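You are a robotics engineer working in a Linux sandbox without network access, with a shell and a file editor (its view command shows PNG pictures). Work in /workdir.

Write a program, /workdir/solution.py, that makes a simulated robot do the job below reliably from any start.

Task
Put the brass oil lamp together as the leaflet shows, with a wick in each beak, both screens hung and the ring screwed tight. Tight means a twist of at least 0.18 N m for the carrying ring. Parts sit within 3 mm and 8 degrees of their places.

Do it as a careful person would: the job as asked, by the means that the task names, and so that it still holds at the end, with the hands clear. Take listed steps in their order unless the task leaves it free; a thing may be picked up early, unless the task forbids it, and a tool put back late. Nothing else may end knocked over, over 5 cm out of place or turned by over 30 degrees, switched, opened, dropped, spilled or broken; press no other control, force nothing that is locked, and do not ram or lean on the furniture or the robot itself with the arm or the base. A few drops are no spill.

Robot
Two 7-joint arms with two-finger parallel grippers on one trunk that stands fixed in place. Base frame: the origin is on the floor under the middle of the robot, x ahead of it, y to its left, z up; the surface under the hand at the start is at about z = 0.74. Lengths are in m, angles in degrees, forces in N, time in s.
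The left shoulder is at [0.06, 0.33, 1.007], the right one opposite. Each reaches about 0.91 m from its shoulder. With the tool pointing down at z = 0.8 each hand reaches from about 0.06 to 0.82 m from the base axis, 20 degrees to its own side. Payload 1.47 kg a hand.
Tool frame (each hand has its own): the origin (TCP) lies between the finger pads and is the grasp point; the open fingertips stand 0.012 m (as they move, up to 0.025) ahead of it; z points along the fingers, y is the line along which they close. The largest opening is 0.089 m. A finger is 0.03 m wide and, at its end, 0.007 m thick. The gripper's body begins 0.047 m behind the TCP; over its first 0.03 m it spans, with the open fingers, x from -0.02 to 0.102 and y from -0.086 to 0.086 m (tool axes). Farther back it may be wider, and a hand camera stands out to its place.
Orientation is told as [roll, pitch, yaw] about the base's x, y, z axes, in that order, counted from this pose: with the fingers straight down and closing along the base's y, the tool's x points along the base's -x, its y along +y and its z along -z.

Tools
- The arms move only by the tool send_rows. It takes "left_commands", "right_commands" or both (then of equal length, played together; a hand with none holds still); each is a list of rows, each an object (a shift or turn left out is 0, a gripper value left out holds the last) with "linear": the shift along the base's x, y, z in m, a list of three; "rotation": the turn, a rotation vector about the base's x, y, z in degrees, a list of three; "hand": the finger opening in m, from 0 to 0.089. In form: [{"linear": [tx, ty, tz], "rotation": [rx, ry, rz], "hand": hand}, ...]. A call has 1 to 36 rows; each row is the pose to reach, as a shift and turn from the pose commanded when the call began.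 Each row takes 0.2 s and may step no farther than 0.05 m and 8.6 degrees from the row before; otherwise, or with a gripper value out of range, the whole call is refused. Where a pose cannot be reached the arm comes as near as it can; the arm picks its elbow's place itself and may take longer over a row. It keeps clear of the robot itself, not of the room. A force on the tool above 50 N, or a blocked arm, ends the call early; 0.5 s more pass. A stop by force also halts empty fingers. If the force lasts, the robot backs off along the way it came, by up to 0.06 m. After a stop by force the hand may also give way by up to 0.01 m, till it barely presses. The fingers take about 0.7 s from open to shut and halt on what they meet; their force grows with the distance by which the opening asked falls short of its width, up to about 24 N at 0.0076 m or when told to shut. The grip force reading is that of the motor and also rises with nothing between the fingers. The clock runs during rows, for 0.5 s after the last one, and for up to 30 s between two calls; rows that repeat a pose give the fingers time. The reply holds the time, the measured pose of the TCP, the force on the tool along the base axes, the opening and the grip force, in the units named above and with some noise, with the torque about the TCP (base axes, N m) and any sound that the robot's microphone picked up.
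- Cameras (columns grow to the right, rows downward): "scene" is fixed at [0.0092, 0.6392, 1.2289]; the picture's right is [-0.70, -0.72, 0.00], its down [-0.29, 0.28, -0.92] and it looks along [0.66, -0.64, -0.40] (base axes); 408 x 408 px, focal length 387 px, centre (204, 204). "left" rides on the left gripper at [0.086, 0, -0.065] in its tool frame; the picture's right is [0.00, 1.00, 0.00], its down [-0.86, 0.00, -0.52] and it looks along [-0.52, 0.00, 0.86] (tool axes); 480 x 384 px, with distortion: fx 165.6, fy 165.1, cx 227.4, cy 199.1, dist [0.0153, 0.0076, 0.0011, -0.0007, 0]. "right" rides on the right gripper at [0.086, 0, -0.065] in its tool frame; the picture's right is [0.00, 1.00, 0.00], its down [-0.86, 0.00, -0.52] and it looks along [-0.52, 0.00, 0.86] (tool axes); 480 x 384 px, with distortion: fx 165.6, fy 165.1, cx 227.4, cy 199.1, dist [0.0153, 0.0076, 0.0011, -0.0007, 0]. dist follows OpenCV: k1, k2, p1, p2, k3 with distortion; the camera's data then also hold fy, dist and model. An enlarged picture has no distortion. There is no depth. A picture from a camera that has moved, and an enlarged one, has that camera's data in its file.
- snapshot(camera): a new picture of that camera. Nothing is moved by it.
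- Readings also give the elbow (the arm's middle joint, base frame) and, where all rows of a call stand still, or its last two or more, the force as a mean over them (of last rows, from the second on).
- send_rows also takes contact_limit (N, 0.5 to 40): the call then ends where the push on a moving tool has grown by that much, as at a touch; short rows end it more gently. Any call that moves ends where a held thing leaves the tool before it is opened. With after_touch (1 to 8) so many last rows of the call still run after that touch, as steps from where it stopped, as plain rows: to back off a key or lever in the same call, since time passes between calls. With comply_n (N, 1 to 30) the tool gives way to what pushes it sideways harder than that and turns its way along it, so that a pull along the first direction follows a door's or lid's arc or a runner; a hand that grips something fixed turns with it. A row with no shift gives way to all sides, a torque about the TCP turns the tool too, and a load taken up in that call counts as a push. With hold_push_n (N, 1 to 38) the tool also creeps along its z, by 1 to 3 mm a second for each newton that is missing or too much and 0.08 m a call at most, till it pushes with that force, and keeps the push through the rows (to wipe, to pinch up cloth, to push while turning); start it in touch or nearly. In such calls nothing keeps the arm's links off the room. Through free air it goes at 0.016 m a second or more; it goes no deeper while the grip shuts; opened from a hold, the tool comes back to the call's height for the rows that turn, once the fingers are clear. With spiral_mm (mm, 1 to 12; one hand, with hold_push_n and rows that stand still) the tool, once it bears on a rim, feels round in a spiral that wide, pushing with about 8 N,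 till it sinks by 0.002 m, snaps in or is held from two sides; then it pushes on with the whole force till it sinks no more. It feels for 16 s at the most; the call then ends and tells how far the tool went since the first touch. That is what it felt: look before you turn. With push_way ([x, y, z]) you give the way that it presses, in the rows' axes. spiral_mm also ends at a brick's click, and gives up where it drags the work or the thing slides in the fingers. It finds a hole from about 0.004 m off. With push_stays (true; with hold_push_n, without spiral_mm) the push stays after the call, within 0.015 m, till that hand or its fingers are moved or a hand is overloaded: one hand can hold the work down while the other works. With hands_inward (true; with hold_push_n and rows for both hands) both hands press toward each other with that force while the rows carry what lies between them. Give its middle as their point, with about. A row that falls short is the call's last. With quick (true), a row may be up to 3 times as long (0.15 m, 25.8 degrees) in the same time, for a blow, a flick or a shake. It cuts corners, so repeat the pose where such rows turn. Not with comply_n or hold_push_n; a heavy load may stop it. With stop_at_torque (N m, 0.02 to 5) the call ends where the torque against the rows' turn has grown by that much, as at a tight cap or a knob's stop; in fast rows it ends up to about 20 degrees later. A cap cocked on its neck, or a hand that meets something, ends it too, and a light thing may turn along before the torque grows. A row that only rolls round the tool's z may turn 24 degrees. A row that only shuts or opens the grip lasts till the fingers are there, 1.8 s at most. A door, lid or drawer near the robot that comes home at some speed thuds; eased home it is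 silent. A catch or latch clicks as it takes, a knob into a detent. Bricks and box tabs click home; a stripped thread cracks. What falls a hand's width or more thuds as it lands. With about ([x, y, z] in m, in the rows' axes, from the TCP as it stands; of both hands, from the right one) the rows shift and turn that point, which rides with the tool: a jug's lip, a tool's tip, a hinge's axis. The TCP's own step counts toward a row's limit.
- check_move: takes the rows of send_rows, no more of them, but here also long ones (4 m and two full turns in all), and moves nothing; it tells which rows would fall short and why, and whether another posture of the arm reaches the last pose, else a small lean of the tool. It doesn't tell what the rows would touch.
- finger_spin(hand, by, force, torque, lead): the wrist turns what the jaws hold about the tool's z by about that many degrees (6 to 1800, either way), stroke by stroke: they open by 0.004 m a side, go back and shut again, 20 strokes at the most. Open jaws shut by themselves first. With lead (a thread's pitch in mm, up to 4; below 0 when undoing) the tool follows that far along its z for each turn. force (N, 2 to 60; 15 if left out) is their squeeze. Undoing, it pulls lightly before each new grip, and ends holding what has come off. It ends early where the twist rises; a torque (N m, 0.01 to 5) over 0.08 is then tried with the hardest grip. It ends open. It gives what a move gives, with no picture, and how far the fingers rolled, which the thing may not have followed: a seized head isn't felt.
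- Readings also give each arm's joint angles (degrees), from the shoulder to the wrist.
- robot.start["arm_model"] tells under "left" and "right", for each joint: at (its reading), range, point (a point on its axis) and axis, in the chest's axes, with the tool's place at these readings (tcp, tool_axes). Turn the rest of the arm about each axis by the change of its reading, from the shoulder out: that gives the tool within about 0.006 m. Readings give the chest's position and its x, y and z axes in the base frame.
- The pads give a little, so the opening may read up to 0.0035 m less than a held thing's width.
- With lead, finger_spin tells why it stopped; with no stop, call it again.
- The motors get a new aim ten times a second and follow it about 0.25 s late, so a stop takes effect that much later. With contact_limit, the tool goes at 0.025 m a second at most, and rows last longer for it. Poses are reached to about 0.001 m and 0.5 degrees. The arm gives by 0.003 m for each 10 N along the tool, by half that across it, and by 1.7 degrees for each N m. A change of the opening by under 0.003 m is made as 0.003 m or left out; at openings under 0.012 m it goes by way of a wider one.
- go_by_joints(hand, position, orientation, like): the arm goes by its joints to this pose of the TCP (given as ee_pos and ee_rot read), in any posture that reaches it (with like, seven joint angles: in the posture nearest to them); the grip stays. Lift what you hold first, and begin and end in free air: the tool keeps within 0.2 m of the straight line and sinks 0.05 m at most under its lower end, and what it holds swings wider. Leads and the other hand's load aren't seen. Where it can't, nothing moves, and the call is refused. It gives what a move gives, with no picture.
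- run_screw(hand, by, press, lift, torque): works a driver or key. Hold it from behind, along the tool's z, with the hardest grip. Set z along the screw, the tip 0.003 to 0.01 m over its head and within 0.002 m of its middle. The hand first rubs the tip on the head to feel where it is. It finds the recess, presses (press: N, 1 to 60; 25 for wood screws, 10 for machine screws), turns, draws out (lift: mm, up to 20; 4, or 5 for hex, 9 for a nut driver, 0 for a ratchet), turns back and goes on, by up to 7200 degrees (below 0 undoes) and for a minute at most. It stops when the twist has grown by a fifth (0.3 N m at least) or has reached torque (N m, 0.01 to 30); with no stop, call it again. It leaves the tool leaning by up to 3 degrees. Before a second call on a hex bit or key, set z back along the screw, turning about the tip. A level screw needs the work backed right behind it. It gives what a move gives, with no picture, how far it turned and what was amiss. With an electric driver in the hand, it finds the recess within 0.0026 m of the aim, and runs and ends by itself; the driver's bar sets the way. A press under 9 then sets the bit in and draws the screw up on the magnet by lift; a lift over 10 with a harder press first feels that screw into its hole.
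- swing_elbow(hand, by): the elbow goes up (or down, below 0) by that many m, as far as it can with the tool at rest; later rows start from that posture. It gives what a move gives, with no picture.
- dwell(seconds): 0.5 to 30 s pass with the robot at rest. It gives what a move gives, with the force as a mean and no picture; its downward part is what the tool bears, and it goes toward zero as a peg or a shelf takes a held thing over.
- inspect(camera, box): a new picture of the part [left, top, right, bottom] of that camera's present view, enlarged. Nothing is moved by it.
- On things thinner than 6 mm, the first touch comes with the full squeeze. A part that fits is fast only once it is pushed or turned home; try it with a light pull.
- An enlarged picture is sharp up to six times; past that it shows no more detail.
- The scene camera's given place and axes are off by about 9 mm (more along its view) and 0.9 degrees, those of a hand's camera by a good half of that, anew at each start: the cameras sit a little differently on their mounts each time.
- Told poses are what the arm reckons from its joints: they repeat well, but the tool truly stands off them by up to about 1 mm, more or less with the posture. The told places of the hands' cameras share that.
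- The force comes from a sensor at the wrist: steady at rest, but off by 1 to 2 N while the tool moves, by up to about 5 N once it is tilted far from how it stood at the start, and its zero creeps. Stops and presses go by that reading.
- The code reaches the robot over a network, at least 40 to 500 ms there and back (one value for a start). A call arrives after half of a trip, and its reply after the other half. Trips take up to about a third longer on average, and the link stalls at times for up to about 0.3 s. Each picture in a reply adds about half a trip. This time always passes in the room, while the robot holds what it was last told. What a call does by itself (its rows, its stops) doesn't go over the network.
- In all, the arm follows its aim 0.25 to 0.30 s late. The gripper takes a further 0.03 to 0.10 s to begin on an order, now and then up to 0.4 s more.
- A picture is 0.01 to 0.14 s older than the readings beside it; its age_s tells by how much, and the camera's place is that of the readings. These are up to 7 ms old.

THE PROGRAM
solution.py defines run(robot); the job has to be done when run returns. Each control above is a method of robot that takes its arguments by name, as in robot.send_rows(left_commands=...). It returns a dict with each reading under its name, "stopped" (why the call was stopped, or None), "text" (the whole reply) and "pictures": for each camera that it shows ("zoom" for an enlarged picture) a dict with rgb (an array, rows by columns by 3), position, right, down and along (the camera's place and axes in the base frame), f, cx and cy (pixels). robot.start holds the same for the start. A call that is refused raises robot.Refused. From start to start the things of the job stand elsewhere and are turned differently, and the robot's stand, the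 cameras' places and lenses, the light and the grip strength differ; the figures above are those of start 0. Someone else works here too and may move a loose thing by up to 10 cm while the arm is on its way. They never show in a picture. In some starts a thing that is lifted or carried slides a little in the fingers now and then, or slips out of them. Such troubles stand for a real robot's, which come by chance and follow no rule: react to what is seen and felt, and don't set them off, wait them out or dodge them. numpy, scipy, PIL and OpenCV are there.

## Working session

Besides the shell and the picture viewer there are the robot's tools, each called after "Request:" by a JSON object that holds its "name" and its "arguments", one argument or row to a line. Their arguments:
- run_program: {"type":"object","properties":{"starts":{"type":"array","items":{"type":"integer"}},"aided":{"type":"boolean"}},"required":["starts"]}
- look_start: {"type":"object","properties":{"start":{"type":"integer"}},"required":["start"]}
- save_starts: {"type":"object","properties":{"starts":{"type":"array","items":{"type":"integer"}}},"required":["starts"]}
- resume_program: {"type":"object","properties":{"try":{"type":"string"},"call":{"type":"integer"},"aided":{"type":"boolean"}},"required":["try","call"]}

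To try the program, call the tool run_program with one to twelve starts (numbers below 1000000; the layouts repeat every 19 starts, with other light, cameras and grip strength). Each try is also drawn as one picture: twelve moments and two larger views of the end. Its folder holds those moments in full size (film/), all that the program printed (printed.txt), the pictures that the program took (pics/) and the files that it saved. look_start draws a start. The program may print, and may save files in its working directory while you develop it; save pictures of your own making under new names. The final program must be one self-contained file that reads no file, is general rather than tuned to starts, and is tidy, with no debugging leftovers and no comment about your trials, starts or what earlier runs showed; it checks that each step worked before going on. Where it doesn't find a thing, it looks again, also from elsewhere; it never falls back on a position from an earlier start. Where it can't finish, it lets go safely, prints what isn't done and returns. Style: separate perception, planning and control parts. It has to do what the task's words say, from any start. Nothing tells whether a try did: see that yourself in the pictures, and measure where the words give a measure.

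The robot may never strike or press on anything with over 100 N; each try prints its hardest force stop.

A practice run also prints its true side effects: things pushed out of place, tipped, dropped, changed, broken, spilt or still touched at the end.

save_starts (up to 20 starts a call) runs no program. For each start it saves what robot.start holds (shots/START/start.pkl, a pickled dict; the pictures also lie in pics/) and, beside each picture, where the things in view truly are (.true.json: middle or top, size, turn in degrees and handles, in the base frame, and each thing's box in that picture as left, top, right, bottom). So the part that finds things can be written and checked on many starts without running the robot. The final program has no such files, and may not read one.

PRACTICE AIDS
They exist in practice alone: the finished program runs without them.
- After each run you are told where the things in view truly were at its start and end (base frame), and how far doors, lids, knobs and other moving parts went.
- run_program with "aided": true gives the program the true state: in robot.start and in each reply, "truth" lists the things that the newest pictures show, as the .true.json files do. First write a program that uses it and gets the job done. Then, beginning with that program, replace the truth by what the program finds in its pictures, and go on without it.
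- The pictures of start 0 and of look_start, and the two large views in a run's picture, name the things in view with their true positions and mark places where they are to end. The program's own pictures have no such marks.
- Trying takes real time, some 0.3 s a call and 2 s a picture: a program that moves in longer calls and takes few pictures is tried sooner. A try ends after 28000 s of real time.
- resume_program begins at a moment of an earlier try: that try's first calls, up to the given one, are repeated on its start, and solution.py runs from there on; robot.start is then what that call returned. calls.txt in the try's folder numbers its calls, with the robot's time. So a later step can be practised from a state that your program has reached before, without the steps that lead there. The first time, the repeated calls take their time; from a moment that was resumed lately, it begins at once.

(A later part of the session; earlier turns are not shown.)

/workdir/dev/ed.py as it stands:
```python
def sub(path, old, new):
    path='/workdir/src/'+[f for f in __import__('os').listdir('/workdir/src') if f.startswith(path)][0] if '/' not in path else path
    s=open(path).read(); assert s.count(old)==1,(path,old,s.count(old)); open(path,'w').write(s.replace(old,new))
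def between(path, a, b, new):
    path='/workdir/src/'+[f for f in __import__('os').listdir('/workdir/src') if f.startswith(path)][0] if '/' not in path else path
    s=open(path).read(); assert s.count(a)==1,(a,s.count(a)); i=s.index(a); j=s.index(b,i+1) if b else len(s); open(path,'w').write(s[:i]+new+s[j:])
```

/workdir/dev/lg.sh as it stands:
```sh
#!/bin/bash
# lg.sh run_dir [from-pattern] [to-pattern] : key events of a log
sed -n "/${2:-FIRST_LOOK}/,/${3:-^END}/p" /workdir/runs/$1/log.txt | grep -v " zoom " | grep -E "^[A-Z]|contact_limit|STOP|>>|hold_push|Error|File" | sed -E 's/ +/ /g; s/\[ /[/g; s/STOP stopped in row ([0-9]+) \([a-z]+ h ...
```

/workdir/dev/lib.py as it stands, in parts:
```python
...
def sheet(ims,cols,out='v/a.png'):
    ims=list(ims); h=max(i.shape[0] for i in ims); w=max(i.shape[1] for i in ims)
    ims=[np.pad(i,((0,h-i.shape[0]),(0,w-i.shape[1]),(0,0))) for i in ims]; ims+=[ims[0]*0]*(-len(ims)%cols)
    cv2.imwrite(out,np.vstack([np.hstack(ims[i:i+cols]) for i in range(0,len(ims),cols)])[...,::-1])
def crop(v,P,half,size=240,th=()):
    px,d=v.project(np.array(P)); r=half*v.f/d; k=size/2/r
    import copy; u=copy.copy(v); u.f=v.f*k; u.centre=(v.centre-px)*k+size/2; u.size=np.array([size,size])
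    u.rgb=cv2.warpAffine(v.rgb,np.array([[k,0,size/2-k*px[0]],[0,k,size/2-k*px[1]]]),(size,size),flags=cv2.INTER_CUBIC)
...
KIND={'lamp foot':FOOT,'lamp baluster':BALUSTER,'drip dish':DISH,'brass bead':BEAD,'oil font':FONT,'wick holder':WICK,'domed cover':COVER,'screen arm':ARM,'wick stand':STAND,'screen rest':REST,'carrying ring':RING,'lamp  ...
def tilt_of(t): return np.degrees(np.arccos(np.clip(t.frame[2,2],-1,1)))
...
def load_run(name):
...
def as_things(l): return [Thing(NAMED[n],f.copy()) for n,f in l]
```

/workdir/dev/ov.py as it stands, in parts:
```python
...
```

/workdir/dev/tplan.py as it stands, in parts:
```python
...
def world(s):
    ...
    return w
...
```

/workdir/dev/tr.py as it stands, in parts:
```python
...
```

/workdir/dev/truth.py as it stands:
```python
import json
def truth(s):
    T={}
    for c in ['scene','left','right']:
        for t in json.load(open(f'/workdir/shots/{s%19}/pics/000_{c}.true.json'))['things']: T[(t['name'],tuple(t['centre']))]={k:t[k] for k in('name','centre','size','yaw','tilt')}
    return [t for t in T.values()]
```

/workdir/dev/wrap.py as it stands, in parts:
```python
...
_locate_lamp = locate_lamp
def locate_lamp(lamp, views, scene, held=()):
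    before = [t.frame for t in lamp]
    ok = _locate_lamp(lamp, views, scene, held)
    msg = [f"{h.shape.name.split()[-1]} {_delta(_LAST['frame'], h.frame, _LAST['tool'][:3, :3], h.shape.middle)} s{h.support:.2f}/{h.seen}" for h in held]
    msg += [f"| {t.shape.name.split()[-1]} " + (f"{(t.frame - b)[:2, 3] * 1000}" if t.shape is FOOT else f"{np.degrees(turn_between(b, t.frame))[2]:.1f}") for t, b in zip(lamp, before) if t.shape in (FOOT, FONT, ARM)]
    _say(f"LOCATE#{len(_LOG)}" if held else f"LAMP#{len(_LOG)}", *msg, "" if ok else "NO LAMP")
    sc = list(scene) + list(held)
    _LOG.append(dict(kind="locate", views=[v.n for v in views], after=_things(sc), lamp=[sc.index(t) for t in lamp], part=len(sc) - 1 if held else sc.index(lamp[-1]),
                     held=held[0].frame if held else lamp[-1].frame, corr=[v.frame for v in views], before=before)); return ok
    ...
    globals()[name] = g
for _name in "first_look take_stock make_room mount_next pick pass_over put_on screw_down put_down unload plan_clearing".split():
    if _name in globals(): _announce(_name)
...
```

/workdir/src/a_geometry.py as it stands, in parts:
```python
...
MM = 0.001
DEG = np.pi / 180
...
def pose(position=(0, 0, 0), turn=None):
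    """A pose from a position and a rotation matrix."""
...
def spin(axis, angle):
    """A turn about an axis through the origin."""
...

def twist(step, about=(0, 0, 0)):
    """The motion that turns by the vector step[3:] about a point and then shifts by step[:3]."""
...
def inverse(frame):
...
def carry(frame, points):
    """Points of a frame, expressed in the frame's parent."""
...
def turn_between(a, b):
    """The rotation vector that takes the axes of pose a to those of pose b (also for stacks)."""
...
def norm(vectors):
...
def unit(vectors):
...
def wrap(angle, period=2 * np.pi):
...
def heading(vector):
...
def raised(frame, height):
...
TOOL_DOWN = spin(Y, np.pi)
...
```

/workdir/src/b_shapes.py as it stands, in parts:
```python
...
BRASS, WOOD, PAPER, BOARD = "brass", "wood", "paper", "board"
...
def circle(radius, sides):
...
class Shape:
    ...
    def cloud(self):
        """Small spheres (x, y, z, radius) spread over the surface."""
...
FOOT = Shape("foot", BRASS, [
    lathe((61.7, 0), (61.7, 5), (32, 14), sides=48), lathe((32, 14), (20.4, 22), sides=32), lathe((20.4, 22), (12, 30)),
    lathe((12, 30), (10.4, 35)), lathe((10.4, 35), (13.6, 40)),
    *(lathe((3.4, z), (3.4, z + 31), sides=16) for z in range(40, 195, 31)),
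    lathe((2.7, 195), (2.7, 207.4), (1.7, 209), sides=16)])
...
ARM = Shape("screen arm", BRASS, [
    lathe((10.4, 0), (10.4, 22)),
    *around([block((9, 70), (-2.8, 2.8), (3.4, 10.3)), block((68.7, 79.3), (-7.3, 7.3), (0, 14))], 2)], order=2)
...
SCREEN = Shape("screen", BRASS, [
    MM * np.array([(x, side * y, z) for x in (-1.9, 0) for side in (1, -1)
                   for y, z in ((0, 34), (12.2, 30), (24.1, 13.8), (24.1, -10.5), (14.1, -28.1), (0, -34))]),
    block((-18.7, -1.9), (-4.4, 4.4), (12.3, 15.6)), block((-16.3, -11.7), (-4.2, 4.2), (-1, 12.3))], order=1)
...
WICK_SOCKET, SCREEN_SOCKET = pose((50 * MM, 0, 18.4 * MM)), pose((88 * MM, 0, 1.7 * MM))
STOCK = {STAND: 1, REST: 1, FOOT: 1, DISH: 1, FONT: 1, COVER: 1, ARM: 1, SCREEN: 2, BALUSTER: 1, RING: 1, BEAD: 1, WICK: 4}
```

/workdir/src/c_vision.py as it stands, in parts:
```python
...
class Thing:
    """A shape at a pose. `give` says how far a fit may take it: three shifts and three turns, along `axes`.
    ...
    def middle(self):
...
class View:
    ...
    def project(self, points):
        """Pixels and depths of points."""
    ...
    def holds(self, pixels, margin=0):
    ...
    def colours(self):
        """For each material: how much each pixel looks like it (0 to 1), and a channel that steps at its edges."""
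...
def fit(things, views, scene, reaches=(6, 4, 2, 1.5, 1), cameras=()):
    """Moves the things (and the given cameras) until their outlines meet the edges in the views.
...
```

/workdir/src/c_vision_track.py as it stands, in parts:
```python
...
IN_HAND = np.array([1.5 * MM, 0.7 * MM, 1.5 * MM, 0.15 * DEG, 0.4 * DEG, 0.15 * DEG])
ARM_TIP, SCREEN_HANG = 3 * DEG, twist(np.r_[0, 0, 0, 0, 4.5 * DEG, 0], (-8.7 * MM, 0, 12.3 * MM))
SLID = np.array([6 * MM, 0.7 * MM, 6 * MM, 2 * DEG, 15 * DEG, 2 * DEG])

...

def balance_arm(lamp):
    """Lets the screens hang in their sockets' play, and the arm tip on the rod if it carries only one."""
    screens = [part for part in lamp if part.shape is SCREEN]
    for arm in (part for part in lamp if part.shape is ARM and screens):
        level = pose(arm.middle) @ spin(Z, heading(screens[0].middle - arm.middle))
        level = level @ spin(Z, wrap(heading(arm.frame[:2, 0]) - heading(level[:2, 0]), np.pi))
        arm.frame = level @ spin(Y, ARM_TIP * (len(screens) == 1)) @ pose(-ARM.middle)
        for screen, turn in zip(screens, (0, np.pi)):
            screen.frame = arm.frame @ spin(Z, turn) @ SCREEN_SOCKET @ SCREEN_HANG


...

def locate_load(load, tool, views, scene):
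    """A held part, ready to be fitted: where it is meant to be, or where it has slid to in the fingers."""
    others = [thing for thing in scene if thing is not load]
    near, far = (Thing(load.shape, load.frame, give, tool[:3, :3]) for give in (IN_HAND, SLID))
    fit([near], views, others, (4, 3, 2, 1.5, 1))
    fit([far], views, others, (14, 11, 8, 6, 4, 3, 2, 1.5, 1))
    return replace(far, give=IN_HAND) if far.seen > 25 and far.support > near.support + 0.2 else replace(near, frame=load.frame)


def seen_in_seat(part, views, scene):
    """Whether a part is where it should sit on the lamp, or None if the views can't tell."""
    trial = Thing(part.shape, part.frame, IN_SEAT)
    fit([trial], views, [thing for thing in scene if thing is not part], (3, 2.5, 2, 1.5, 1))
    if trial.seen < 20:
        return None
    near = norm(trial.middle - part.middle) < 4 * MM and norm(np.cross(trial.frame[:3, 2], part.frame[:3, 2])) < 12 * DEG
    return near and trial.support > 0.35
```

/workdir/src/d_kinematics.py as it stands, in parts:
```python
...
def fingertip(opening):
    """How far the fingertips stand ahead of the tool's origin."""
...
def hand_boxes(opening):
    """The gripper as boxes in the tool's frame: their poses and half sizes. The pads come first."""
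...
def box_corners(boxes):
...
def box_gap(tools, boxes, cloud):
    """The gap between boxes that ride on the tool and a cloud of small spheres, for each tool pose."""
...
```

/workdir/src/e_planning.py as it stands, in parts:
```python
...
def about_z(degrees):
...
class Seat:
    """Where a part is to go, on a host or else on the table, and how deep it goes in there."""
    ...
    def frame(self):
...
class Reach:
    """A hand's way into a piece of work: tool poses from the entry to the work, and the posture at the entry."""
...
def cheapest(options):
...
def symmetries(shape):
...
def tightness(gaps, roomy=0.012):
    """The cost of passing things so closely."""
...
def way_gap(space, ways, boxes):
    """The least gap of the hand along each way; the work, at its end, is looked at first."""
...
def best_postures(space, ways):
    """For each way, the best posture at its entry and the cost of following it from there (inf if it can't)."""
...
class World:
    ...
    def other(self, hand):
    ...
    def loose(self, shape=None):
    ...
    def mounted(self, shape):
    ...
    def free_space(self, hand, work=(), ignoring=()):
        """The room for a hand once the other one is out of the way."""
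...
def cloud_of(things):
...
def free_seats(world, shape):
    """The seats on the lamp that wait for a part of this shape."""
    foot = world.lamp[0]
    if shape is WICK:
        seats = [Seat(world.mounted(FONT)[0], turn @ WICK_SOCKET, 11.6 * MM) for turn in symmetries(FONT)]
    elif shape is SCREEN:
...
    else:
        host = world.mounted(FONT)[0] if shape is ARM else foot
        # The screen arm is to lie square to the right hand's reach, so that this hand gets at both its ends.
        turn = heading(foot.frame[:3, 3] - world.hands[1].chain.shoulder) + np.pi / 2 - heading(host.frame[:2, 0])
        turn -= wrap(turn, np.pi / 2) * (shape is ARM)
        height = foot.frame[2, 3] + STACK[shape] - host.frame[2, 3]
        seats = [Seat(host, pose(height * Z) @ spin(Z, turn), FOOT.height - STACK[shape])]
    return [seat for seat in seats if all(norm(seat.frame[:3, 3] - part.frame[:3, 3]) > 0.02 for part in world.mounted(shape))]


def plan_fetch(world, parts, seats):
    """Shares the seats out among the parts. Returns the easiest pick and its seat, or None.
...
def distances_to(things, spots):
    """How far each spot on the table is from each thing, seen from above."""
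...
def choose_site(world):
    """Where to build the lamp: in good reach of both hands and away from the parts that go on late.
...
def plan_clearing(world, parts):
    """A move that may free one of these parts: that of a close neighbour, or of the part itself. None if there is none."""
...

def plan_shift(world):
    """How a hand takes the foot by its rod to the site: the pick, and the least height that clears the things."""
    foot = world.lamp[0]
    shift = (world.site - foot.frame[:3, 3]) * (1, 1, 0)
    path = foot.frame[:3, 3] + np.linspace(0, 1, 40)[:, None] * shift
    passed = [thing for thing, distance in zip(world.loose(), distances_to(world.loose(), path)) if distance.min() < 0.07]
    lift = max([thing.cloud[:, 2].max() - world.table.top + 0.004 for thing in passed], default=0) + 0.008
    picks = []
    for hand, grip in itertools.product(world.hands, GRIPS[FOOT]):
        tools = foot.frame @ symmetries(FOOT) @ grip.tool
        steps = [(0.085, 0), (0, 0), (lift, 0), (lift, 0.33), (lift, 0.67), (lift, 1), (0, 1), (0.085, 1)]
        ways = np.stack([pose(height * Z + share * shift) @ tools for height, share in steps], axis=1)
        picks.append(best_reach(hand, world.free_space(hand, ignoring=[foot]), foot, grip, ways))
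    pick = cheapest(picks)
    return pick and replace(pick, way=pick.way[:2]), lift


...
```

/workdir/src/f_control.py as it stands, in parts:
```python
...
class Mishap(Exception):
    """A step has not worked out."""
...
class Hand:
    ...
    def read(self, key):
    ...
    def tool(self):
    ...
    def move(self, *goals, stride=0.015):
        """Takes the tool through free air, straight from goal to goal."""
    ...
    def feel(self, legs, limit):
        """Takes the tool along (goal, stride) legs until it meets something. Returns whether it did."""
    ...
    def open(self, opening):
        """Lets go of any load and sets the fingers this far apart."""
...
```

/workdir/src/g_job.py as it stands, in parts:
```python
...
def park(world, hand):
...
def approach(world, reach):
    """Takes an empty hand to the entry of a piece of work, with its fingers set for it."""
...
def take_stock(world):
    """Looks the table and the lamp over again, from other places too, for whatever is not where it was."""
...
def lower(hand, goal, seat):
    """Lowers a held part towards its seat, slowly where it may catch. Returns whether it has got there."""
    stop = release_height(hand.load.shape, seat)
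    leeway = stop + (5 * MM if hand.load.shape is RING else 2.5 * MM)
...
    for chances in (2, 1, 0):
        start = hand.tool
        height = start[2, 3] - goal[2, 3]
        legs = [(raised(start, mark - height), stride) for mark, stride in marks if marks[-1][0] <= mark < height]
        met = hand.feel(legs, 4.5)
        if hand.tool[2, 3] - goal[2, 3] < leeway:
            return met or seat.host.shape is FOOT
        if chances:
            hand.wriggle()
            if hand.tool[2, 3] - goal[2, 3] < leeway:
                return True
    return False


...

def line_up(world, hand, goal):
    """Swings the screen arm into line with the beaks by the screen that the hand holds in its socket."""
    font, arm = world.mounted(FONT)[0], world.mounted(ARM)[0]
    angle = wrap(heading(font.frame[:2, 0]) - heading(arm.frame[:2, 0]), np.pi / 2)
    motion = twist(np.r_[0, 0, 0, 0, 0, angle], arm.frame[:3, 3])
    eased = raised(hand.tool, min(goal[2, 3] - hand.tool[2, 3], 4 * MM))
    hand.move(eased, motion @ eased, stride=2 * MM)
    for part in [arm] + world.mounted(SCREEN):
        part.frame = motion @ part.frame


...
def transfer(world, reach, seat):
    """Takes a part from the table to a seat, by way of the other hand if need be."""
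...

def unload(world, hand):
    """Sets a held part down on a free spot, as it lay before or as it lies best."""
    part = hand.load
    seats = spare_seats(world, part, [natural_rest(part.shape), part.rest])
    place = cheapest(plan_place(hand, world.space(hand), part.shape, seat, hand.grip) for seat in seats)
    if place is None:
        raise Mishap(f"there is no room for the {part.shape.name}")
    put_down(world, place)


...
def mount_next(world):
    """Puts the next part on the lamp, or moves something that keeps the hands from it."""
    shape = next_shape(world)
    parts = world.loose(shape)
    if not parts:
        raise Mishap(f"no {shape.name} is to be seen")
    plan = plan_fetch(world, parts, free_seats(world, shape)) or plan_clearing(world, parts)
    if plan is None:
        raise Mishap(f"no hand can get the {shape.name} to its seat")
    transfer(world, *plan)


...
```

```bash
cd /workdir && grep -A12 " 375 t707" runs/021_start9/log.txt | cut -c1-150; python3 dev/ov.py 021_start9 69 70
```

```text
  375 t707 r rows n=13 contact_limit=4 P[418.9 116.1 769.1] F[ 0.5  0.1 -0.3] T[-2.  8.  2.] g63.6 
  376 t709 r rows n=1 P[418.8 116.3 768.2] F[ 0.4 -0.1  0. ] T[1. 7. 1.] g48.0 
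  377 t711 r rows n=9 P[418.8 116.3 854.6] F[ 0.5  0.  -0.7] T[0. 8. 0.] g48.0 
PUT_ON <right grip [] cost 0.2 at [398.5   1.8 931.6] z[ 0.4 -0.6 -0.7]> 
  378 t714 r joints  P[ 398.5    2.2 1020.1] F[ 0.   0.4 -0.7] T[-7. -1. -4.] g48.0 
  379 t715 r joints  P[398.9   1.6 969.7] F[ 0.  -0.4 -0.2] T[7. 2. 2.] g48.0 
  380 t715 r zoom [92, 77, 367, 297] 
  381 t715 l zoom [183, 229, 263, 293] 
LOCATE#69 screen d[ 3.2 -0.   3.3] r[-0.  -0.2  0. ] s0.29/55 | foot [-0.3  0.6] | font 0.2 | arm 0.3 
  382 t718 r rows n=5 P[394.6   6.5 954.5] F[ 0.5 -0.2 -0.4] T[ 3.  4. -3.] g48.0 
  383 t718 r zoom [92, 61, 367, 281] 
  384 t718 l zoom [183, 226, 263, 290] 
SLID screen d[-8.5 -0.  10.8] r[-0.5  2.8 -0.3] sup 0.68/66
```

View /workdir/v/a.png

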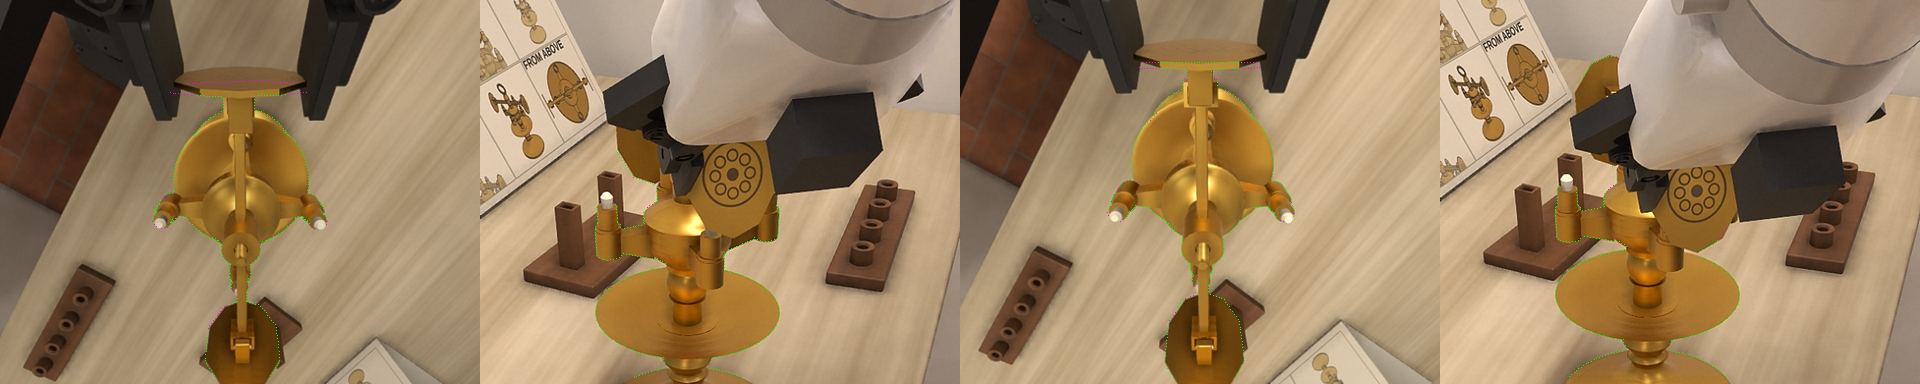

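```bash
cd /workdir && export OMP_NUM_THREADS=1 OPENBLAS_NUM_THREADS=1 && cat > dev/held.py <<'EOF'
# held.py runs... : error of the held part's estimate against the truth (only the notable ones)
exec(open('/workdir/dev/lib.py').read())
def truth_of(v,shape,near):
    c=[t for t in v['truth'] or () if KIND.get(t['name']) is shape and 'centre' in t]
    t=min(c,key=lambda t:norm(np.array(t['centre'])-near),default=None)
    return t if t and norm(np.array(t['centre'])-near)<.04 else None
if __name__=='__main__':
  for run in sys.argv[1:]:
    d,view,_=load_run(run); errs=[]
    for k,r in enumerate(d['log']):
        if r['kind']!='locate' or r['part'] in r['lamp']: continue
        p=as_things(r['after'])[r['part']]; p.frame=r['held']; v=d['views'][r['views'][0]]
        nominal=[x for x in as_things(v['things']) if x.shape is p.shape]; nominal=min(nominal,key=lambda x:norm(x.middle-p.middle))
        t=truth_of(v,p.shape,p.middle)
        if not t: continue
        e=(p.middle-t['centre'])*1000; s=(t['centre']-nominal.middle)*1000; errs.append(e)
        if norm(e)>2.5 or norm(s)>3 or abs(t['tilt']-tilt_of(p))>2.5: print(run,k,p.shape.name,'err',e.round(1),'tilt est/true',round(tilt_of(p)),t['tilt'],'slide',s.round(1),'nominal tilt',round(tilt_of(nominal)))
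    print(run,'rms',np.sqrt(np.mean(np.square(errs),axis=0)),len(errs))
EOF
python3 dev/held.py $(cd runs; ls -d 018_* 021_*)
```

```text
018_start0 77 wick holder err [ 0.9 -1.2  0.6] tilt est/true 0 3 slide [-0.4  0.9 -0.1] nominal tilt 0
018_start0 121 screen err [ 0.1 -0.8  0.1] tilt est/true 0 3 slide [-0.5  1.   0.5] nominal tilt 0
018_start0 123 screen err [-0.2 -0.5  0.2] tilt est/true 0 3 slide [ 0.2 -0.   0.1] nominal tilt 0
018_start0 rms [0.54 0.87 0.6 ] 66
018_start1 15 bead err [-1.  -0.4 -0.4] tilt est/true 0 3 slide [-0.1 -2.5  1.2] nominal tilt 0
018_start1 16 bead err [-0.7 -0.3 -0.5] tilt est/true 0 3 slide [ 0.3  0.1 -0.4] nominal tilt 0
018_start1 132 screen err [-0.3  0.7 -1.2] tilt est/true 6 5 slide [-1.3  0.7 -6.4] nominal tilt 0
018_start1 rms [0.83 1.03 0.7 ] 64
018_start2 59 baluster err [-0.6  1.5 -2. ] tilt est/true 0 0 slide [-0.5 -0.7 -0.2] nominal tilt 0
018_start2 60 baluster err [-1.4  2.6 -1.7] tilt est/true 0 0 slide [ 1.4 -1.7  2. ] nominal tilt 0
018_start2 133 screen err [ 2.3 -2.1 -1.6] tilt est/true 5 2 slide [-0.6  0.7 -1.8] nominal tilt 0
018_start2 134 screen err [ 2.  -1.  -1.6] tilt est/true 0 3 slide [-1.8  1.2  1.5] nominal tilt 0
018_start2 rms [0.81 1.   0.96] 34
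018_start3 10 drip dish err [0.7 1.1 1.2] tilt est/true 4 4 slide [ 2.2  0.3 -2.3] nominal tilt 0
018_start3 25 wick holder err [1.4 1.7 1.2] tilt est/true 0 1 slide [-0.4 -1.2 -0. ] nominal tilt 0
018_start3 26 wick holder err [1.5 0.6 1.9] tilt est/true 0 0 slide [-1.7 -0.8 -1.7] nominal tilt 0
018_start3 45 wick holder err [ 0.5 -0.9  3.3] tilt est/true 0 0 slide [-0.2  0.8 -3.5] nominal tilt 0
018_start3 59 screen arm err [-0.7  0.9  1. ] tilt est/true 0 0 slide [ 0.8  0.  -2.9] nominal tilt 0
018_start3 77 screen err [ 0.2 -1.3 -0.2] tilt est/true 0 3 slide [ 0.5 -0.4 -3.2] nominal tilt 0
018_start3 78 screen err [ 0.5 -2.2 -0.3] tilt est/true 0 3 slide [-0.2  1.8  0.2] nominal tilt 0
018_start3 79 screen err [ 1.2 -2.4 -1.7] tilt est/true 0 3 slide [-0.8  1.9  0.8] nominal tilt 0
018_start3 80 screen err [ 1.1 -1.9 -1.2] tilt est/true 0 2 slide [-1.1  1.9  1.8] nominal tilt 0
018_start3 81 screen err [ 1.1 -2.4 -2.2] tilt est/true 0 3 slide [-1.3  2.6  1.4] nominal tilt 0
018_start3 82 screen err [ 0.6 -2.1 -1.1] tilt est/true 0 2 slide [-0.6  2.1  2.1] nominal tilt 0
018_start3 95 screen err [ 1.9 -1.2  0.4] tilt est/true 0 0 slide [-2.4  2.  -6.1] nominal tilt 0
018_start3 rms [0.84 1.11 1.04] 40
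021_start4 rms [0.82 0.83 0.59] 22
021_start5 28 bead err [0.4 0.6 0.6] tilt est/true 0 180 slide [ 0.6 -0.6  0.2] nominal tilt 0
021_start5 29 bead err [-0.1 -0.4 -1. ] tilt est/true 0 180 slide [-0.6 -0.4 -0.7] nominal tilt 0
021_start5 66 wick holder err [-2.3  1.6  0.4] tilt est/true 0 1 slide [ 2.1 -1.7 -0. ] nominal tilt 0
021_start5 81 screen err [-1.3 -0.8 -2.6] tilt est/true 0 1 slide [1.  0.8 2.6] nominal tilt 0
021_start5 rms [1.05 0.92 1.06] 28
021_start7 rms [0.54 0.76 0.71] 26
021_start9 2 baluster err [ 0.3  0.7 -1.3] tilt est/true 0 4 slide [-0.2 -1.9 -0.5] nominal tilt 0
021_start9 3 baluster err [-1.  -0.6 -1.7] tilt est/true 0 3 slide [-0.9 -0.8  1.4] nominal tilt 0
021_start9 57 screen err [ 0.6 -1.5 -1.1] tilt est/true 6 5 slide [-2.1  3.8 -6.2] nominal tilt 3
021_start9 69 screen err [ 2.2 -2.5  7. ] tilt est/true 3 10 slide [ 0.3 -1.4 -6.9] nominal tilt 3
021_start9 70 screen err [ 3.1 -4.6 -6.1] tilt est/true 1 10 slide [-1.9  2.8 -7. ] nominal tilt 3
021_start9 77 carrying ring err [-1.1 -0.5 -2.6] tilt est/true 0 1 slide [0.1 0.7 2.5] nominal tilt 0
021_start9 78 carrying ring err [-1.   0.2 -2.2] tilt est/true 0 0 slide [1.2 0.1 3.2] nominal tilt 0
021_start9 rms [1.01 1.25 1.91] 32
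```

```bash
cd /workdir && dev/lg.sh 021_start4 "MOUNT_NEXT screen$" | grep -v "^ .*c4 " | cut -c1-170 | head -42; python3 dev/tr.py 021_start4 "lamp screen" 1 600
```

```text
MOUNT_NEXT screen
PICK <right grip [54] cost 1.1 at [677.1 -176.6 789.2] z[-0.1 0.3 -0.9]> 
CONFIRM screen True d[1 -2.4 0 ] r[0 0 1.5]
CONFIRM screen True d[0 0.9 0 ] r[0 0 -1.3]
PASS_OVER right 
PUT_ON <left grip [] cost 0.3 at [364.1 -10.8 939.6] z[0.2 -0.3 -0.9]> 
LOCATE#82 screen d[-1 0.1 -0.2] r[0 -0.3 0 ] s0.87/110 | foot [-0.5 0.9] | font -0.1 | arm 0.1 
LOCATE#83 screen d[0.1 -0.1 -0.1] r[0 -0.2 0 ] s0.81/95 | foot [0 0.2] | font 0.1 | arm 0.1 
 411 t681 l n=32 c4.5 P[364.2 -11.1 936.3] F[0.2 0.1 1.1] T[2 4 0] g48.1 TOUCH 31
LAMP#84 | foot [0.1 -0.1] | font 0.0 | arm 0.2 
SEATED screen True d[-0.1 0.6 0.6] r[0.6 -0.8 1.2] s0.99/122
MOUNT_NEXT screen
PLAN_CLEARING 
MISHAP in mount_next no hand can get the screen to its seat
TAKE_STOCK 
STOCK missing []
MOUNT_NEXT screen
PLAN_CLEARING 
MISHAP in mount_next no hand can get the screen to its seat
TAKE_STOCK 
STOCK missing []
MOUNT_NEXT screen
PLAN_CLEARING 
MISHAP in mount_next no hand can get the screen to its seat
TAKE_STOCK 
STOCK missing []
MOUNT_NEXT screen
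PLAN_CLEARING 
MISHAP in mount_next no hand can get the screen to its seat
TAKE_STOCK 
STOCK missing []
MOUNT_NEXT screen
PLAN_CLEARING 
MISHAP in mount_next no hand can get the screen to its seat
TAKE_STOCK 
STOCK missing []
MOUNT_NEXT screen
PLAN_CLEARING 
MISHAP in mount_next no hand can get the screen to its seat
END cpu 56 calls 548
4 screen[653,-179,760]y97t90 screen[512,-173,746]y93t67
253 screen[508,-124,748]y28t75
394 screen[575,-250,885]y12t39
405 screen[372,-23,954]y122t1
408 screen[372,-23,940]y122t1
415 screen[372,-24,913]y122t7
```

```bash
cd /workdir && cat > dev/slips.sh <<'EOF'
#!/bin/bash
for r in "$@"; do awk -v r=$r '/^PICK|^PUT_|^PASS/{ph=$1} /^ +[0-9]+ t/{ if(!s){prev=last; last=$0} } /^MISHAP.*slipped/&&!s{s=1; name=$0; sub(/.* the /,"",name); sub(/ slipped.*/,"",name); name=$5; match(prev,/P\[[^]]*\]/); a=substr(prev,RSTART,RLENGTH); match(last,/P\[[^]]*\]/); b=substr(last,RSTART,RLENGTH); split(last,w," ")} /^STOCK/&&s{s=0; print r, w[1], name, ph, w[4], a, b, $0}' /workdir/runs/$r/log.txt; done | sed -E 's/ +/ /g; s/\[ /[/g; s/\.[0-9]?//g; s/STOCK missing \[\]//' | cut -c1-200
EOF
chmod +x dev/slips.sh; dev/slips.sh $(cd runs; ls -d 018_* 021_*)
```

```text
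018_start1 366 screen PICK rows P[444 -272 768] P[444 -271 817]  screen[431 -244 746]t67
018_start1 747 screen PICK rows P[503 -145 769] P[502 -146 808 ]  screen[487 -150 746]t67
018_start3 200 wick PUT_ON joints P[422 -558 864 ] P[518 -277 976]  holder[557 -231 747]t98
021_start4 125 oil PUT_ON joints P[476 370 869] P[502 69 1017]  font[516 -23 755 ]t0
021_start4 248 screen PICK rows P[513 -177 768] P[513 -176 838]  screen[509 -123 748]t75
021_start4 307 cover PICK rows P[759 155 785] P[758 155 849]  cover[764 146 753 ]t0
021_start5 108 bead PUT_ON joints P[232 197 855] P[273 144 934]  bead[395 220 750 ]t0
021_start5 170 oil PUT_ON joints P[338 437 869] P[476 294 972]  font[476 321 755 ]t0
021_start9 402 carrying PASS_OVER joints P[589 -29 940] P[523 121 883]  ring[431 134 747]t100
```

```bash
cd /workdir && export OMP_NUM_THREADS=1 OPENBLAS_NUM_THREADS=1 && python3 - <<'EOF'
exec(open('/workdir/dev/ed.py').read())
sub('c_vision_t','    return near and trial.support > 0.35','    return bool(near and trial.support > 0.35)')
between('c_vision_t','def balance_arm(','def locate_lamp(','''def levelled(arm):
    """The screen arm's pose without its tip."""
    return pose(arm.middle) @ spin(Z, heading(arm.frame[:2, 0])) @ pose(-ARM.middle)


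def balance_arm(lamp):
    """Lets the screens hang in their sockets' play, and the arm tip on the rod if it carries only one."""
    screens = [part for part in lamp if part.shape is SCREEN]
    for arm in (part for part in lamp if part.shape is ARM and screens):
        level = levelled(arm) @ spin(Z, np.pi * ((screens[0].middle - arm.middle) @ arm.frame[:3, 0] < 0))
        arm.frame = level @ twist(np.r_[0, 0, 0, 0, ARM_TIP * (len(screens) == 1), 0], ARM.middle)
        for screen, turn in zip(screens, symmetries(ARM)):
            screen.frame = arm.frame @ turn @ SCREEN_SOCKET @ SCREEN_HANG


''')
sub('e_','''        seats = [Seat(world.mounted(ARM)[0], turn @ SCREEN_SOCKET, 13.3 * MM) for turn in symmetries(ARM)]
''','''        # The arm tips on the rod: a socket sinks under a screen, and it stands high while the other one is loaded.
        arm, sag = world.mounted(ARM)[0], 74 * MM * ARM_TIP
        sunk, depth = inverse(arm.frame) @ raised(levelled(arm), -sag), 13.3 * MM + sag * (1 + len(world.mounted(SCREEN)))
        seats = [Seat(arm, sunk @ turn @ SCREEN_SOCKET, depth) for turn in symmetries(ARM)]
''')
sub('g_','eased = raised(hand.tool, min(goal[2, 3] - hand.tool[2, 3], 4 * MM))','eased = raised(hand.tool, 4 * MM)')
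sub('g_','def line_up(world, hand, goal)','def line_up(world, hand)'); sub('g_','line_up(world, hand, goal)','line_up(world, hand)')
sub('g_','''    marks = ((seat.depth - 19 * MM, 1.3 * MM), (stop + 3 * MM, 5 * MM), (stop or -9 * MM, MM))
''','''    marks = ((max(seat.depth - 19 * MM, stop + 3 * MM), 1.3 * MM), (stop + 3 * MM, 5 * MM), (stop or -9 * MM, MM))
''')
sub('g_','if marks[-1][0] <= mark < height]','if mark < height]')
sub('e_','''def plan_shift(world):''','''def plan_nudge(world, part, length=0.07):
    """How shut fingers can push a part along the table into more room, or None."""
    table, boxes, points = world.table, hand_boxes(0.0), part.cloud[:, :3]
    things = [thing for thing in world.things if thing is not part]
    tree, top = cKDTree(cloud_of(things)[:, :3]), points[:, 2].max() - table.top
    turns = np.array([about_z(yaw) @ spin(Y, lean * DEG) @ TOOL_DOWN @ about_z(roll) @ pose(-fingertip(0.0) * Z)
                      for yaw in range(0, 360, 30) for lean in (0, 25, 45) for roll in range(0, 360 if lean else 1, 90)])
    turns[:, 2, 3] -= (turns[:, 2, :3] @ box_corners(boxes).T).min(axis=1) + turns[:, 2, 3]
    ways, costs = [], []
    for way in np.c_[circle(1, 12), np.zeros(12)]:
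        end = part.middle + length * way
        gaps = [tree.query(points + share * length * way, distance_upper_bound=0.01)[0].min() for share in (0, 0.15, 0.4, 0.7, 1)]
        if min(gaps[1:]) < min(gaps[0], 3 * MM) or not table.holds(end, part.shape.radius + 0.02):
            continue
        room = distances_to(things, points + length * way).min()
        crowding = 30 * max(0.05 - room, 0) + 30 * max(0.2 - norm((end - world.site)[:2]), 0)
        start = (part.middle + way * (np.min((points - part.middle) @ way) - 0.021)) * (1, 1, 0)
        steps = [(0, 0.085), (0, 0.03), (0, 0), (0.03, 0), (0.06, 0), (length + 0.01, 0), (length, 0.085)]
        for height in (1.5 * MM, 12 * MM)[:1 + (top > 0.018)]:
            ways.append(np.stack([pose(start + along * way + (table.top + height + up) * Z) @ turns for along, up in steps], axis=1))
            costs.append(crowding + 40 * height + 2 * (1 + turns[:, 2, 2]) + 0.7 * (1 - abs(turns[:, :3, 1] @ way)))
    options = []
    for hand in world.hands if ways else ():
        space, order = world.free_space(hand, ignoring=[part]), np.argsort(np.concatenate(costs))
        paths = np.concatenate(ways)[order]
        totals = np.concatenate(costs)[order] + tightness(box_gap(paths[:, 2], boxes, part.cloud), 5 * MM)
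        totals += tightness(way_gap(space, paths, boxes))
        usable = np.argsort(totals)[:min(np.isfinite(totals).sum(), 60)]
        options += [Reach(totals[k] + strain, hand, part, None, 0.0, paths[k], posture)
                    for k, posture, strain in zip(usable, *best_postures(space, paths[usable])) if np.isfinite(strain)]
    return cheapest(options)


def plan_shift(world):''')
sub('g_','''def unload(world, hand):''','''def nudge(world, reach):
    """Pushes a part along the table with shut fingers, and looks for it anew."""
    hand, way = reach.hand, reach.way
    park(world, world.other(hand))
    approach(world, reach)
    if not hand.feel([(way[1], 5 * MM), (way[2], 2 * MM)], 4):
        reach.target.certain = False
        hand.feel([(way[-2], 3 * MM)], 8)
    hand.move(pose((way[-1] - way[-2])[:3, 3]) @ hand.tool)
    take_stock(world)


def unload(world, hand):''')
sub('g_','''    plan = plan_fetch(world, parts, free_seats(world, shape)) or plan_clearing(world, parts)
    if plan is None:
        raise Mishap(f"no hand can get the {shape.name} to its seat")
    transfer(world, *plan)
''','''    if plan := plan_fetch(world, parts, free_seats(world, shape)) or plan_clearing(world, parts):
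        transfer(world, *plan)
    elif reach := cheapest(plan_nudge(world, part) for part in parts):
        nudge(world, reach)
    else:
        raise Mishap(f"no hand can get the {shape.name} to its seat")
''')
sub('/workdir/dev/wrap.py','unload plan_clearing','unload plan_clearing nudge')
EOF
cat > /tmp/t.py <<'EOF'
import sys; sys.argv=sys.argv[:1]
exec(open('/workdir/dev/tplan.py').read().split("if __name__")[0])
def show(w,p):
    t0=time.time(); r=plan_nudge(w,p); print(p.middle, r and (r.hand.name,round(r.cost,1),r.way[2][:3,3],r.way[-2][:3,3]-r.way[2][:3,3],'z',r.way[2][:3,2],'y',r.way[2][:3,1]),round(time.time()-t0,1))
for s in (6,18):
    w=world(s); w.site=choose_site(w)[0]
    for p in w.loose(SCREEN): show(w,p)
w=world(4); d=pickle.load(open('runs/021_start4/log.pkl','rb')); w.things=as_things(d['things']); w.lamp=[t for t in w.things if t.shape is FOOT or t.middle[2]>.78 and t.shape.colour==BRASS]; w.site=w.lamp[0].frame[:3,3]
show(w,w.loose(SCREEN)[0])
EOF
python3 /tmp/t.py
```

```text
[ 0.58 -0.25  0.75] ('left', np.float64(1.5), array([ 0.53, -0.27,  0.78]), array([0.07, 0.04, 0.  ]), 'z', array([ 0.37, -0.21, -0.91]), 'y', array([-0.5 , -0.87,  0.  ])) 1.6
[ 0.42 -0.28  0.75] ('right', np.float64(2.6), array([ 0.37, -0.3 ,  0.78]), array([0.08, 0.  , 0.  ]), 'z', array([ 0.  ,  0.71, -0.71]), 'y', array([ 1., -0.,  0.])) 2.0
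[ 0.58 -0.31  0.75] ('right', np.float64(2.6), array([ 0.57, -0.25,  0.78]), array([ 0.  , -0.08,  0.  ]), 'z', array([ 0.37, -0.21, -0.91]), 'y', array([-0.5 , -0.87,  0.  ])) 1.7
[ 0.6  -0.59  0.75] ('right', np.float64(0.1), array([ 0.58, -0.63,  0.77]), array([0.04, 0.07, 0.  ]), 'z', array([-0.,  0., -1.]), 'y', array([-0.5 , -0.87,  0.  ])) 2.7
[ 0.51 -0.12  0.75] ('right', np.float64(2.2), array([ 0.49, -0.07,  0.77]), array([ 0.04, -0.07,  0.  ]), 'z', array([-0.37, -0.21, -0.91]), 'y', array([ 0.5 , -0.87, -0.  ])) 11.0
```

```bash
cd /workdir && export OMP_NUM_THREADS=1 OPENBLAS_NUM_THREADS=1 && cat > dev/slid.py <<'EOF'
import sys; args=sys.argv[1:]; sys.argv=sys.argv[:1]
exec(open('/workdir/dev/held.py').read().split("if __name__")[0])
def case(run,k,cache={}):
    if run not in cache: cache.clear(); cache[run]=load_run(run)
    d,view,_=cache[run]; r=d['log'][k]; views=[view(n) for n in r['views']]; v=d['views'][r['views'][0]]
    p=as_things(r['after'])[r['part']]; scene=as_things(v['things']); load=min([x for x in scene if x.shape is p.shape],key=lambda x:norm(x.middle-p.middle))
    return load,v['tool'],views,scene,truth_of(v,p.shape,load.middle)
if __name__=='__main__':
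  for a in args:
    run,k=a.split(':'); load,tool,views,scene,t=case(run,int(k)); others=[x for x in scene if x is not load]
    print(a,'true slide',((t['centre']-load.middle)*1000).round(1),'tilt',t['tilt'])
    down=-Z+tool[:3,1]*tool[2,1]
    for drop in (0,.005,.01):
      for ang in (-16,-8,0,8,16):
        x=Thing(load.shape,twist(np.r_[drop*down,ang*DEG*tool[:3,1]],tool[:3,3])@load.frame,np.array([2*MM,.7*MM,2*MM,.5*DEG,5*DEG,.5*DEG]),tool[:3,:3]); fit([x],views,others,(4,3,2,1.5,1))
        if x.support>.55: print(f'  {drop} {ang} sup {x.support:.2f}/{x.seen} err',((x.middle-t['centre'])*1000).round(1),'tilt %.0f'%tilt_of(x))
EOF
python3 dev/slid.py 021_start9:69 018_start2:133 018_start3:77
```

```text
021_start9:69 true slide [ 0.3 -1.4 -6.9] tilt 10
018_start2:133 true slide [-0.6  0.7 -1.8] tilt 2
  0 -16 sup 0.93/50 err [ 2.  -2.9 -2.3] tilt 5
  0 -8 sup 1.00/45 err [ 1.3 -1.7 -1.8] tilt 5
  0 0 sup 1.00/49 err [ 0.7 -0.6 -1.4] tilt 5
  0 8 sup 1.00/48 err [ 0.2  0.2 -1. ] tilt 4
  0.005 -16 sup 0.93/50 err [ 2.2 -3.2 -2.4] tilt 5
  0.005 -8 sup 1.00/46 err [ 1.8 -2.5 -2.2] tilt 5
  0.005 0 sup 1.00/47 err [ 1.2 -1.5 -1.8] tilt 5
  0.005 8 sup 0.98/48 err [ 0.7 -0.6 -1.4] tilt 4
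  0.005 16 sup 0.72/54 err [-1.3  0.4  1.3] tilt 20
  0.01 -8 sup 0.96/50 err [ 1.7 -2.4 -2.2] tilt 5
  0.01 0 sup 1.00/45 err [ 1.7 -2.3 -2.1] tilt 5
  0.01 8 sup 1.00/47 err [ 1.2 -1.5 -1.8] tilt 4
  0.01 16 sup 0.72/50 err [-0.7 -0.1  0.1] tilt 14
018_start3:77 true slide [ 0.5 -0.4 -3.2] tilt 3
```

```bash
cd /workdir && export OMP_NUM_THREADS=1 OPENBLAS_NUM_THREADS=1 && cat > /tmp/t.py <<'EOF'
exec(open('/workdir/dev/slid.py').read().rsplit("if __name__",1)[0])
ims=[]
for run,k,ang in (('021_start9',69,10),('018_start3',77,3)):
    load,tool,views,scene,t=case(run,k)
    best=None
    for s in (1,-1):
        x=Thing(SCREEN,twist(np.r_[0,0,0,s*7*DEG*tool[:3,1]*(ang>5)+s*3*DEG*tool[:3,1]*(ang<5)],load.middle)@load.frame)
        if best is None or abs(tilt_of(x)-t['tilt'])<abs(tilt_of(best)-t['tilt']): best=x
    best.frame=pose(t['centre']-best.middle)@best.frame
    v=views[0]; ims.append(crop(v,best.middle,.04,300)); ims.append(crop(v,best.middle,.04,300,[best]))
    keep=v.rgb; v.rgb=np.repeat((v.colours[BRASS][0]*255).astype(np.uint8)[...,None],3,2); ims.append(crop(v,best.middle,.04,300)); v.rgb=keep
    ims.append(crop(views[1],best.middle,.06,300,[best]))
sheet(ims,4)
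EOF
python3 /tmp/t.py
```

```text
(no output)
```

View /workdir/v/a.png

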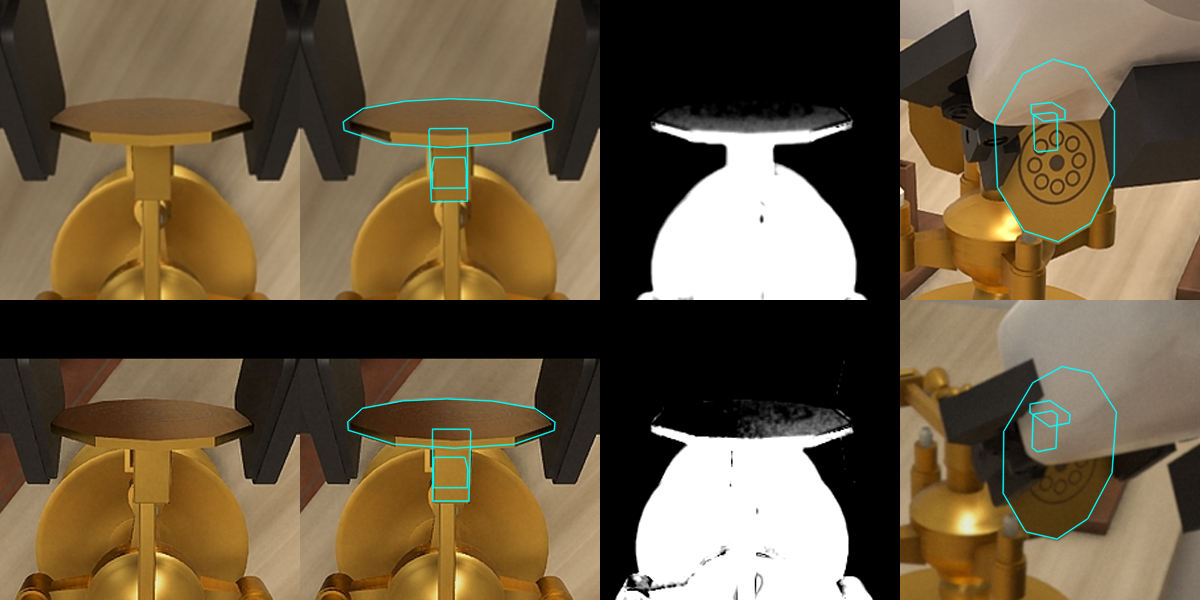

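```bash
cd /workdir && export OMP_NUM_THREADS=1 OPENBLAS_NUM_THREADS=1 && python3 - <<'EOF'
exec(open('/workdir/dev/ed.py').read())
between('c_vision_t','def locate_load(','def seen_in_seat(','''def locate_load(load, tool, views, scene):
    """A held part, ready to be fitted: where it is meant to be, or where it has slid to in the fingers."""
    others, closing = [thing for thing in scene if thing is not load], tool[:3, 1]
    best = held = Thing(load.shape, load.frame, IN_HAND, tool[:3, :3])
    fit([held], views, others, (4, 3, 2, 1.5, 1))
    slides = itertools.product((2 * MM, 7 * MM, 12 * MM), (0, -12 * DEG, 12 * DEG)) if held.support < 0.8 else ()
    for drop, turn in slides:
        slide = twist(np.r_[drop * (closing * closing[2] - Z), turn * closing], tool[:3, 3])
        trial = Thing(load.shape, slide @ load.frame, SLID, tool[:3, :3])
        fit([trial], views, others, (4, 3, 2, 1.5, 1))
        trial.support -= 0.1 + 8 * norm(trial.middle - load.middle) + 0.2 * norm(turn_between(load.frame, trial.frame))
        if trial.seen > max(25, 0.6 * held.seen) and trial.support > max(best.support, 0.5):
            best = trial
    return replace(best, frame=load.frame if best is held else best.frame, give=IN_HAND)


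''')
sub('c_vision_t','SLID = np.array([6 * MM, 0.7 * MM, 6 * MM, 2 * DEG, 15 * DEG, 2 * DEG])','SLID = np.array([2 * MM, 0.7 * MM, 2 * MM, DEG, 6 * DEG, DEG])')
EOF
cat > /tmp/t.py <<'EOF'
exec(open('/workdir/dev/slid.py').read().rsplit("if __name__",1)[0])
for run in args:
    d=load_run(run)[0]; n=0
    for k,r in enumerate(d['log']):
        if r['kind']!='locate' or r['part'] in r['lamp'] or (k and d['log'][k-1]['kind']=='locate' and d['log'][k-1]['part']==r['part'] and d['log'][k-1]['part'] not in d['log'][k-1]['lamp']): continue
        load,tool,views,scene,t=case(run,k)
        if not t: continue
        h=locate_load(load,tool,views,scene); slid=h.frame is not load.frame; n+=1
        if slid or norm(load.middle-t['centre'])>.003 or 2.5<t['tilt']<170 and load.shape is not SCREEN:
            locate_lamp([scene[i] for i in r['lamp']],views,[x for x in scene if x is not load],[h])
            print(run,k,load.shape.name,'SLID' if slid else '','true slide',((t['centre']-load.middle)*1000).round(1),'err',((h.middle-t['centre'])*1000).round(1),'tilt %.0f'%tilt_of(h),t['tilt'],f'{h.support:.2f}/{h.seen}')
EOF
(python3 /tmp/t.py 018_start0 018_start1 018_start2 018_start3 > /tmp/a.txt &  python3 /tmp/t.py 021_start4 021_start5 021_start7 021_start9 > /tmp/b.txt; wait); cat /tmp/a.txt /tmp/b.txt
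```

```text
018_start0 77 wick holder  true slide [-1.   1.4 -0.1] err [ 0.8 -1.1  0.5] tilt 0 3 1.00/9
018_start0 92 screen SLID true slide [ 57.2 -67.   -1.1] err [-0.9 -0.3  0.1] tilt 3 1 0.83/115
018_start1 15 bead  true slide [-0.1 -2.5  1.2] err [-1.  -0.4 -0.4] tilt 0 3 0.89/60
018_start1 60 wick holder SLID true slide [ 0.2  0.6 -0.4] err [-1.2 -1.2  1.1] tilt 2 2 0.79/49
018_start1 132 screen  true slide [-1.3  0.7 -6.4] err [-0.5  3.9  2.8] tilt 0 5 0.50/117
018_start2 133 screen SLID true slide [-53.8  70.6  -1.8] err [ 2.3 -1.8 -1.5] tilt 4 2 1.00/48
021_start5 80 screen SLID true slide [-57.6  68.   -1.4] err [ 2.3 -2.6 -7.4] tilt 5 1 0.92/60
021_start9 2 baluster  true slide [-0.2 -1.9 -0.5] err [ 0.3  0.7 -1.3] tilt 0 4 0.62/120
021_start9 57 screen SLID true slide [-49.   79.9  -6.2] err [ 0.5 -1.6 -1. ] tilt 6 5 0.91/116
021_start9 69 screen  true slide [-46.2  71.8  -6.9] err [ 2.2 -2.5  7. ] tilt 3 10 0.29/55Traceback (most recent call last):
  File "/tmp/t.py", line 10, in <module>
    locate_lamp([scene[i] for i in r['lamp']],views,[x for x in scene if x is not load],[h])
    ~~~~~~~~~~~^^^^^^^^^^^^^^^^^^^^^^^^^^^^^^^^^^^^^^^^^^^^^^^^^^^^^^^^^^^^^^^^^^^^^^^^^^^^^
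  File "src/c_vision_track.py", line 93, in locate_lamp
    body = replace(as_one(turning), give=ON_ROD)
                   ~~~~~~^^^^^^^^^
  File "src/c_vision_track.py", line 48, in as_one
    base = pose((*members[0].frame[:2, 3], TABLE_TOP))
                  ~~~~~~~^^^
IndexError: list index out of range
```

```bash
cd /workdir && export OMP_NUM_THREADS=1 OPENBLAS_NUM_THREADS=1 && cat > /tmp/t.py <<'EOF'
exec(open('/workdir/dev/lib.py').read())
ims=[]
for run in ('021_start7','021_start5'):
    d,view,_=load_run(run); n=0
    for r in d['log']:
        if r['kind']=='confirm' and r['shape']=='screen' and len(r['views'])==1:
            n+=1
            if n%2: continue
            v=view(r['views'][0]); K=7
            z,y=np.meshgrid(np.arange(38,-38,-1/K),np.arange(-28,28,1/K),indexing='ij')
            px=v.project(carry(r['after'],MM*np.dstack([0*y,y,z])))[0].astype(np.float32)
            im=cv2.remap(v.rgb,px,None,cv2.INTER_CUBIC)
            for p in SCREEN.pieces[0]/MM: cv2.circle(im,(int(round((p[1]+28)*K)),int(round((38-p[2])*K))),2,(0,255,255),-1)
            ims.append(im); print(run,unit(carry(inverse(r['after']),v.frame[:3,3])))
sheet(ims,4)
EOF
python3 /tmp/t.py
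```

```text
021_start7 [0.29 0.03 0.96]
021_start7 [0.3  0.04 0.95]
021_start5 [0.31 0.03 0.95]
021_start5 [0.31 0.04 0.95]
```

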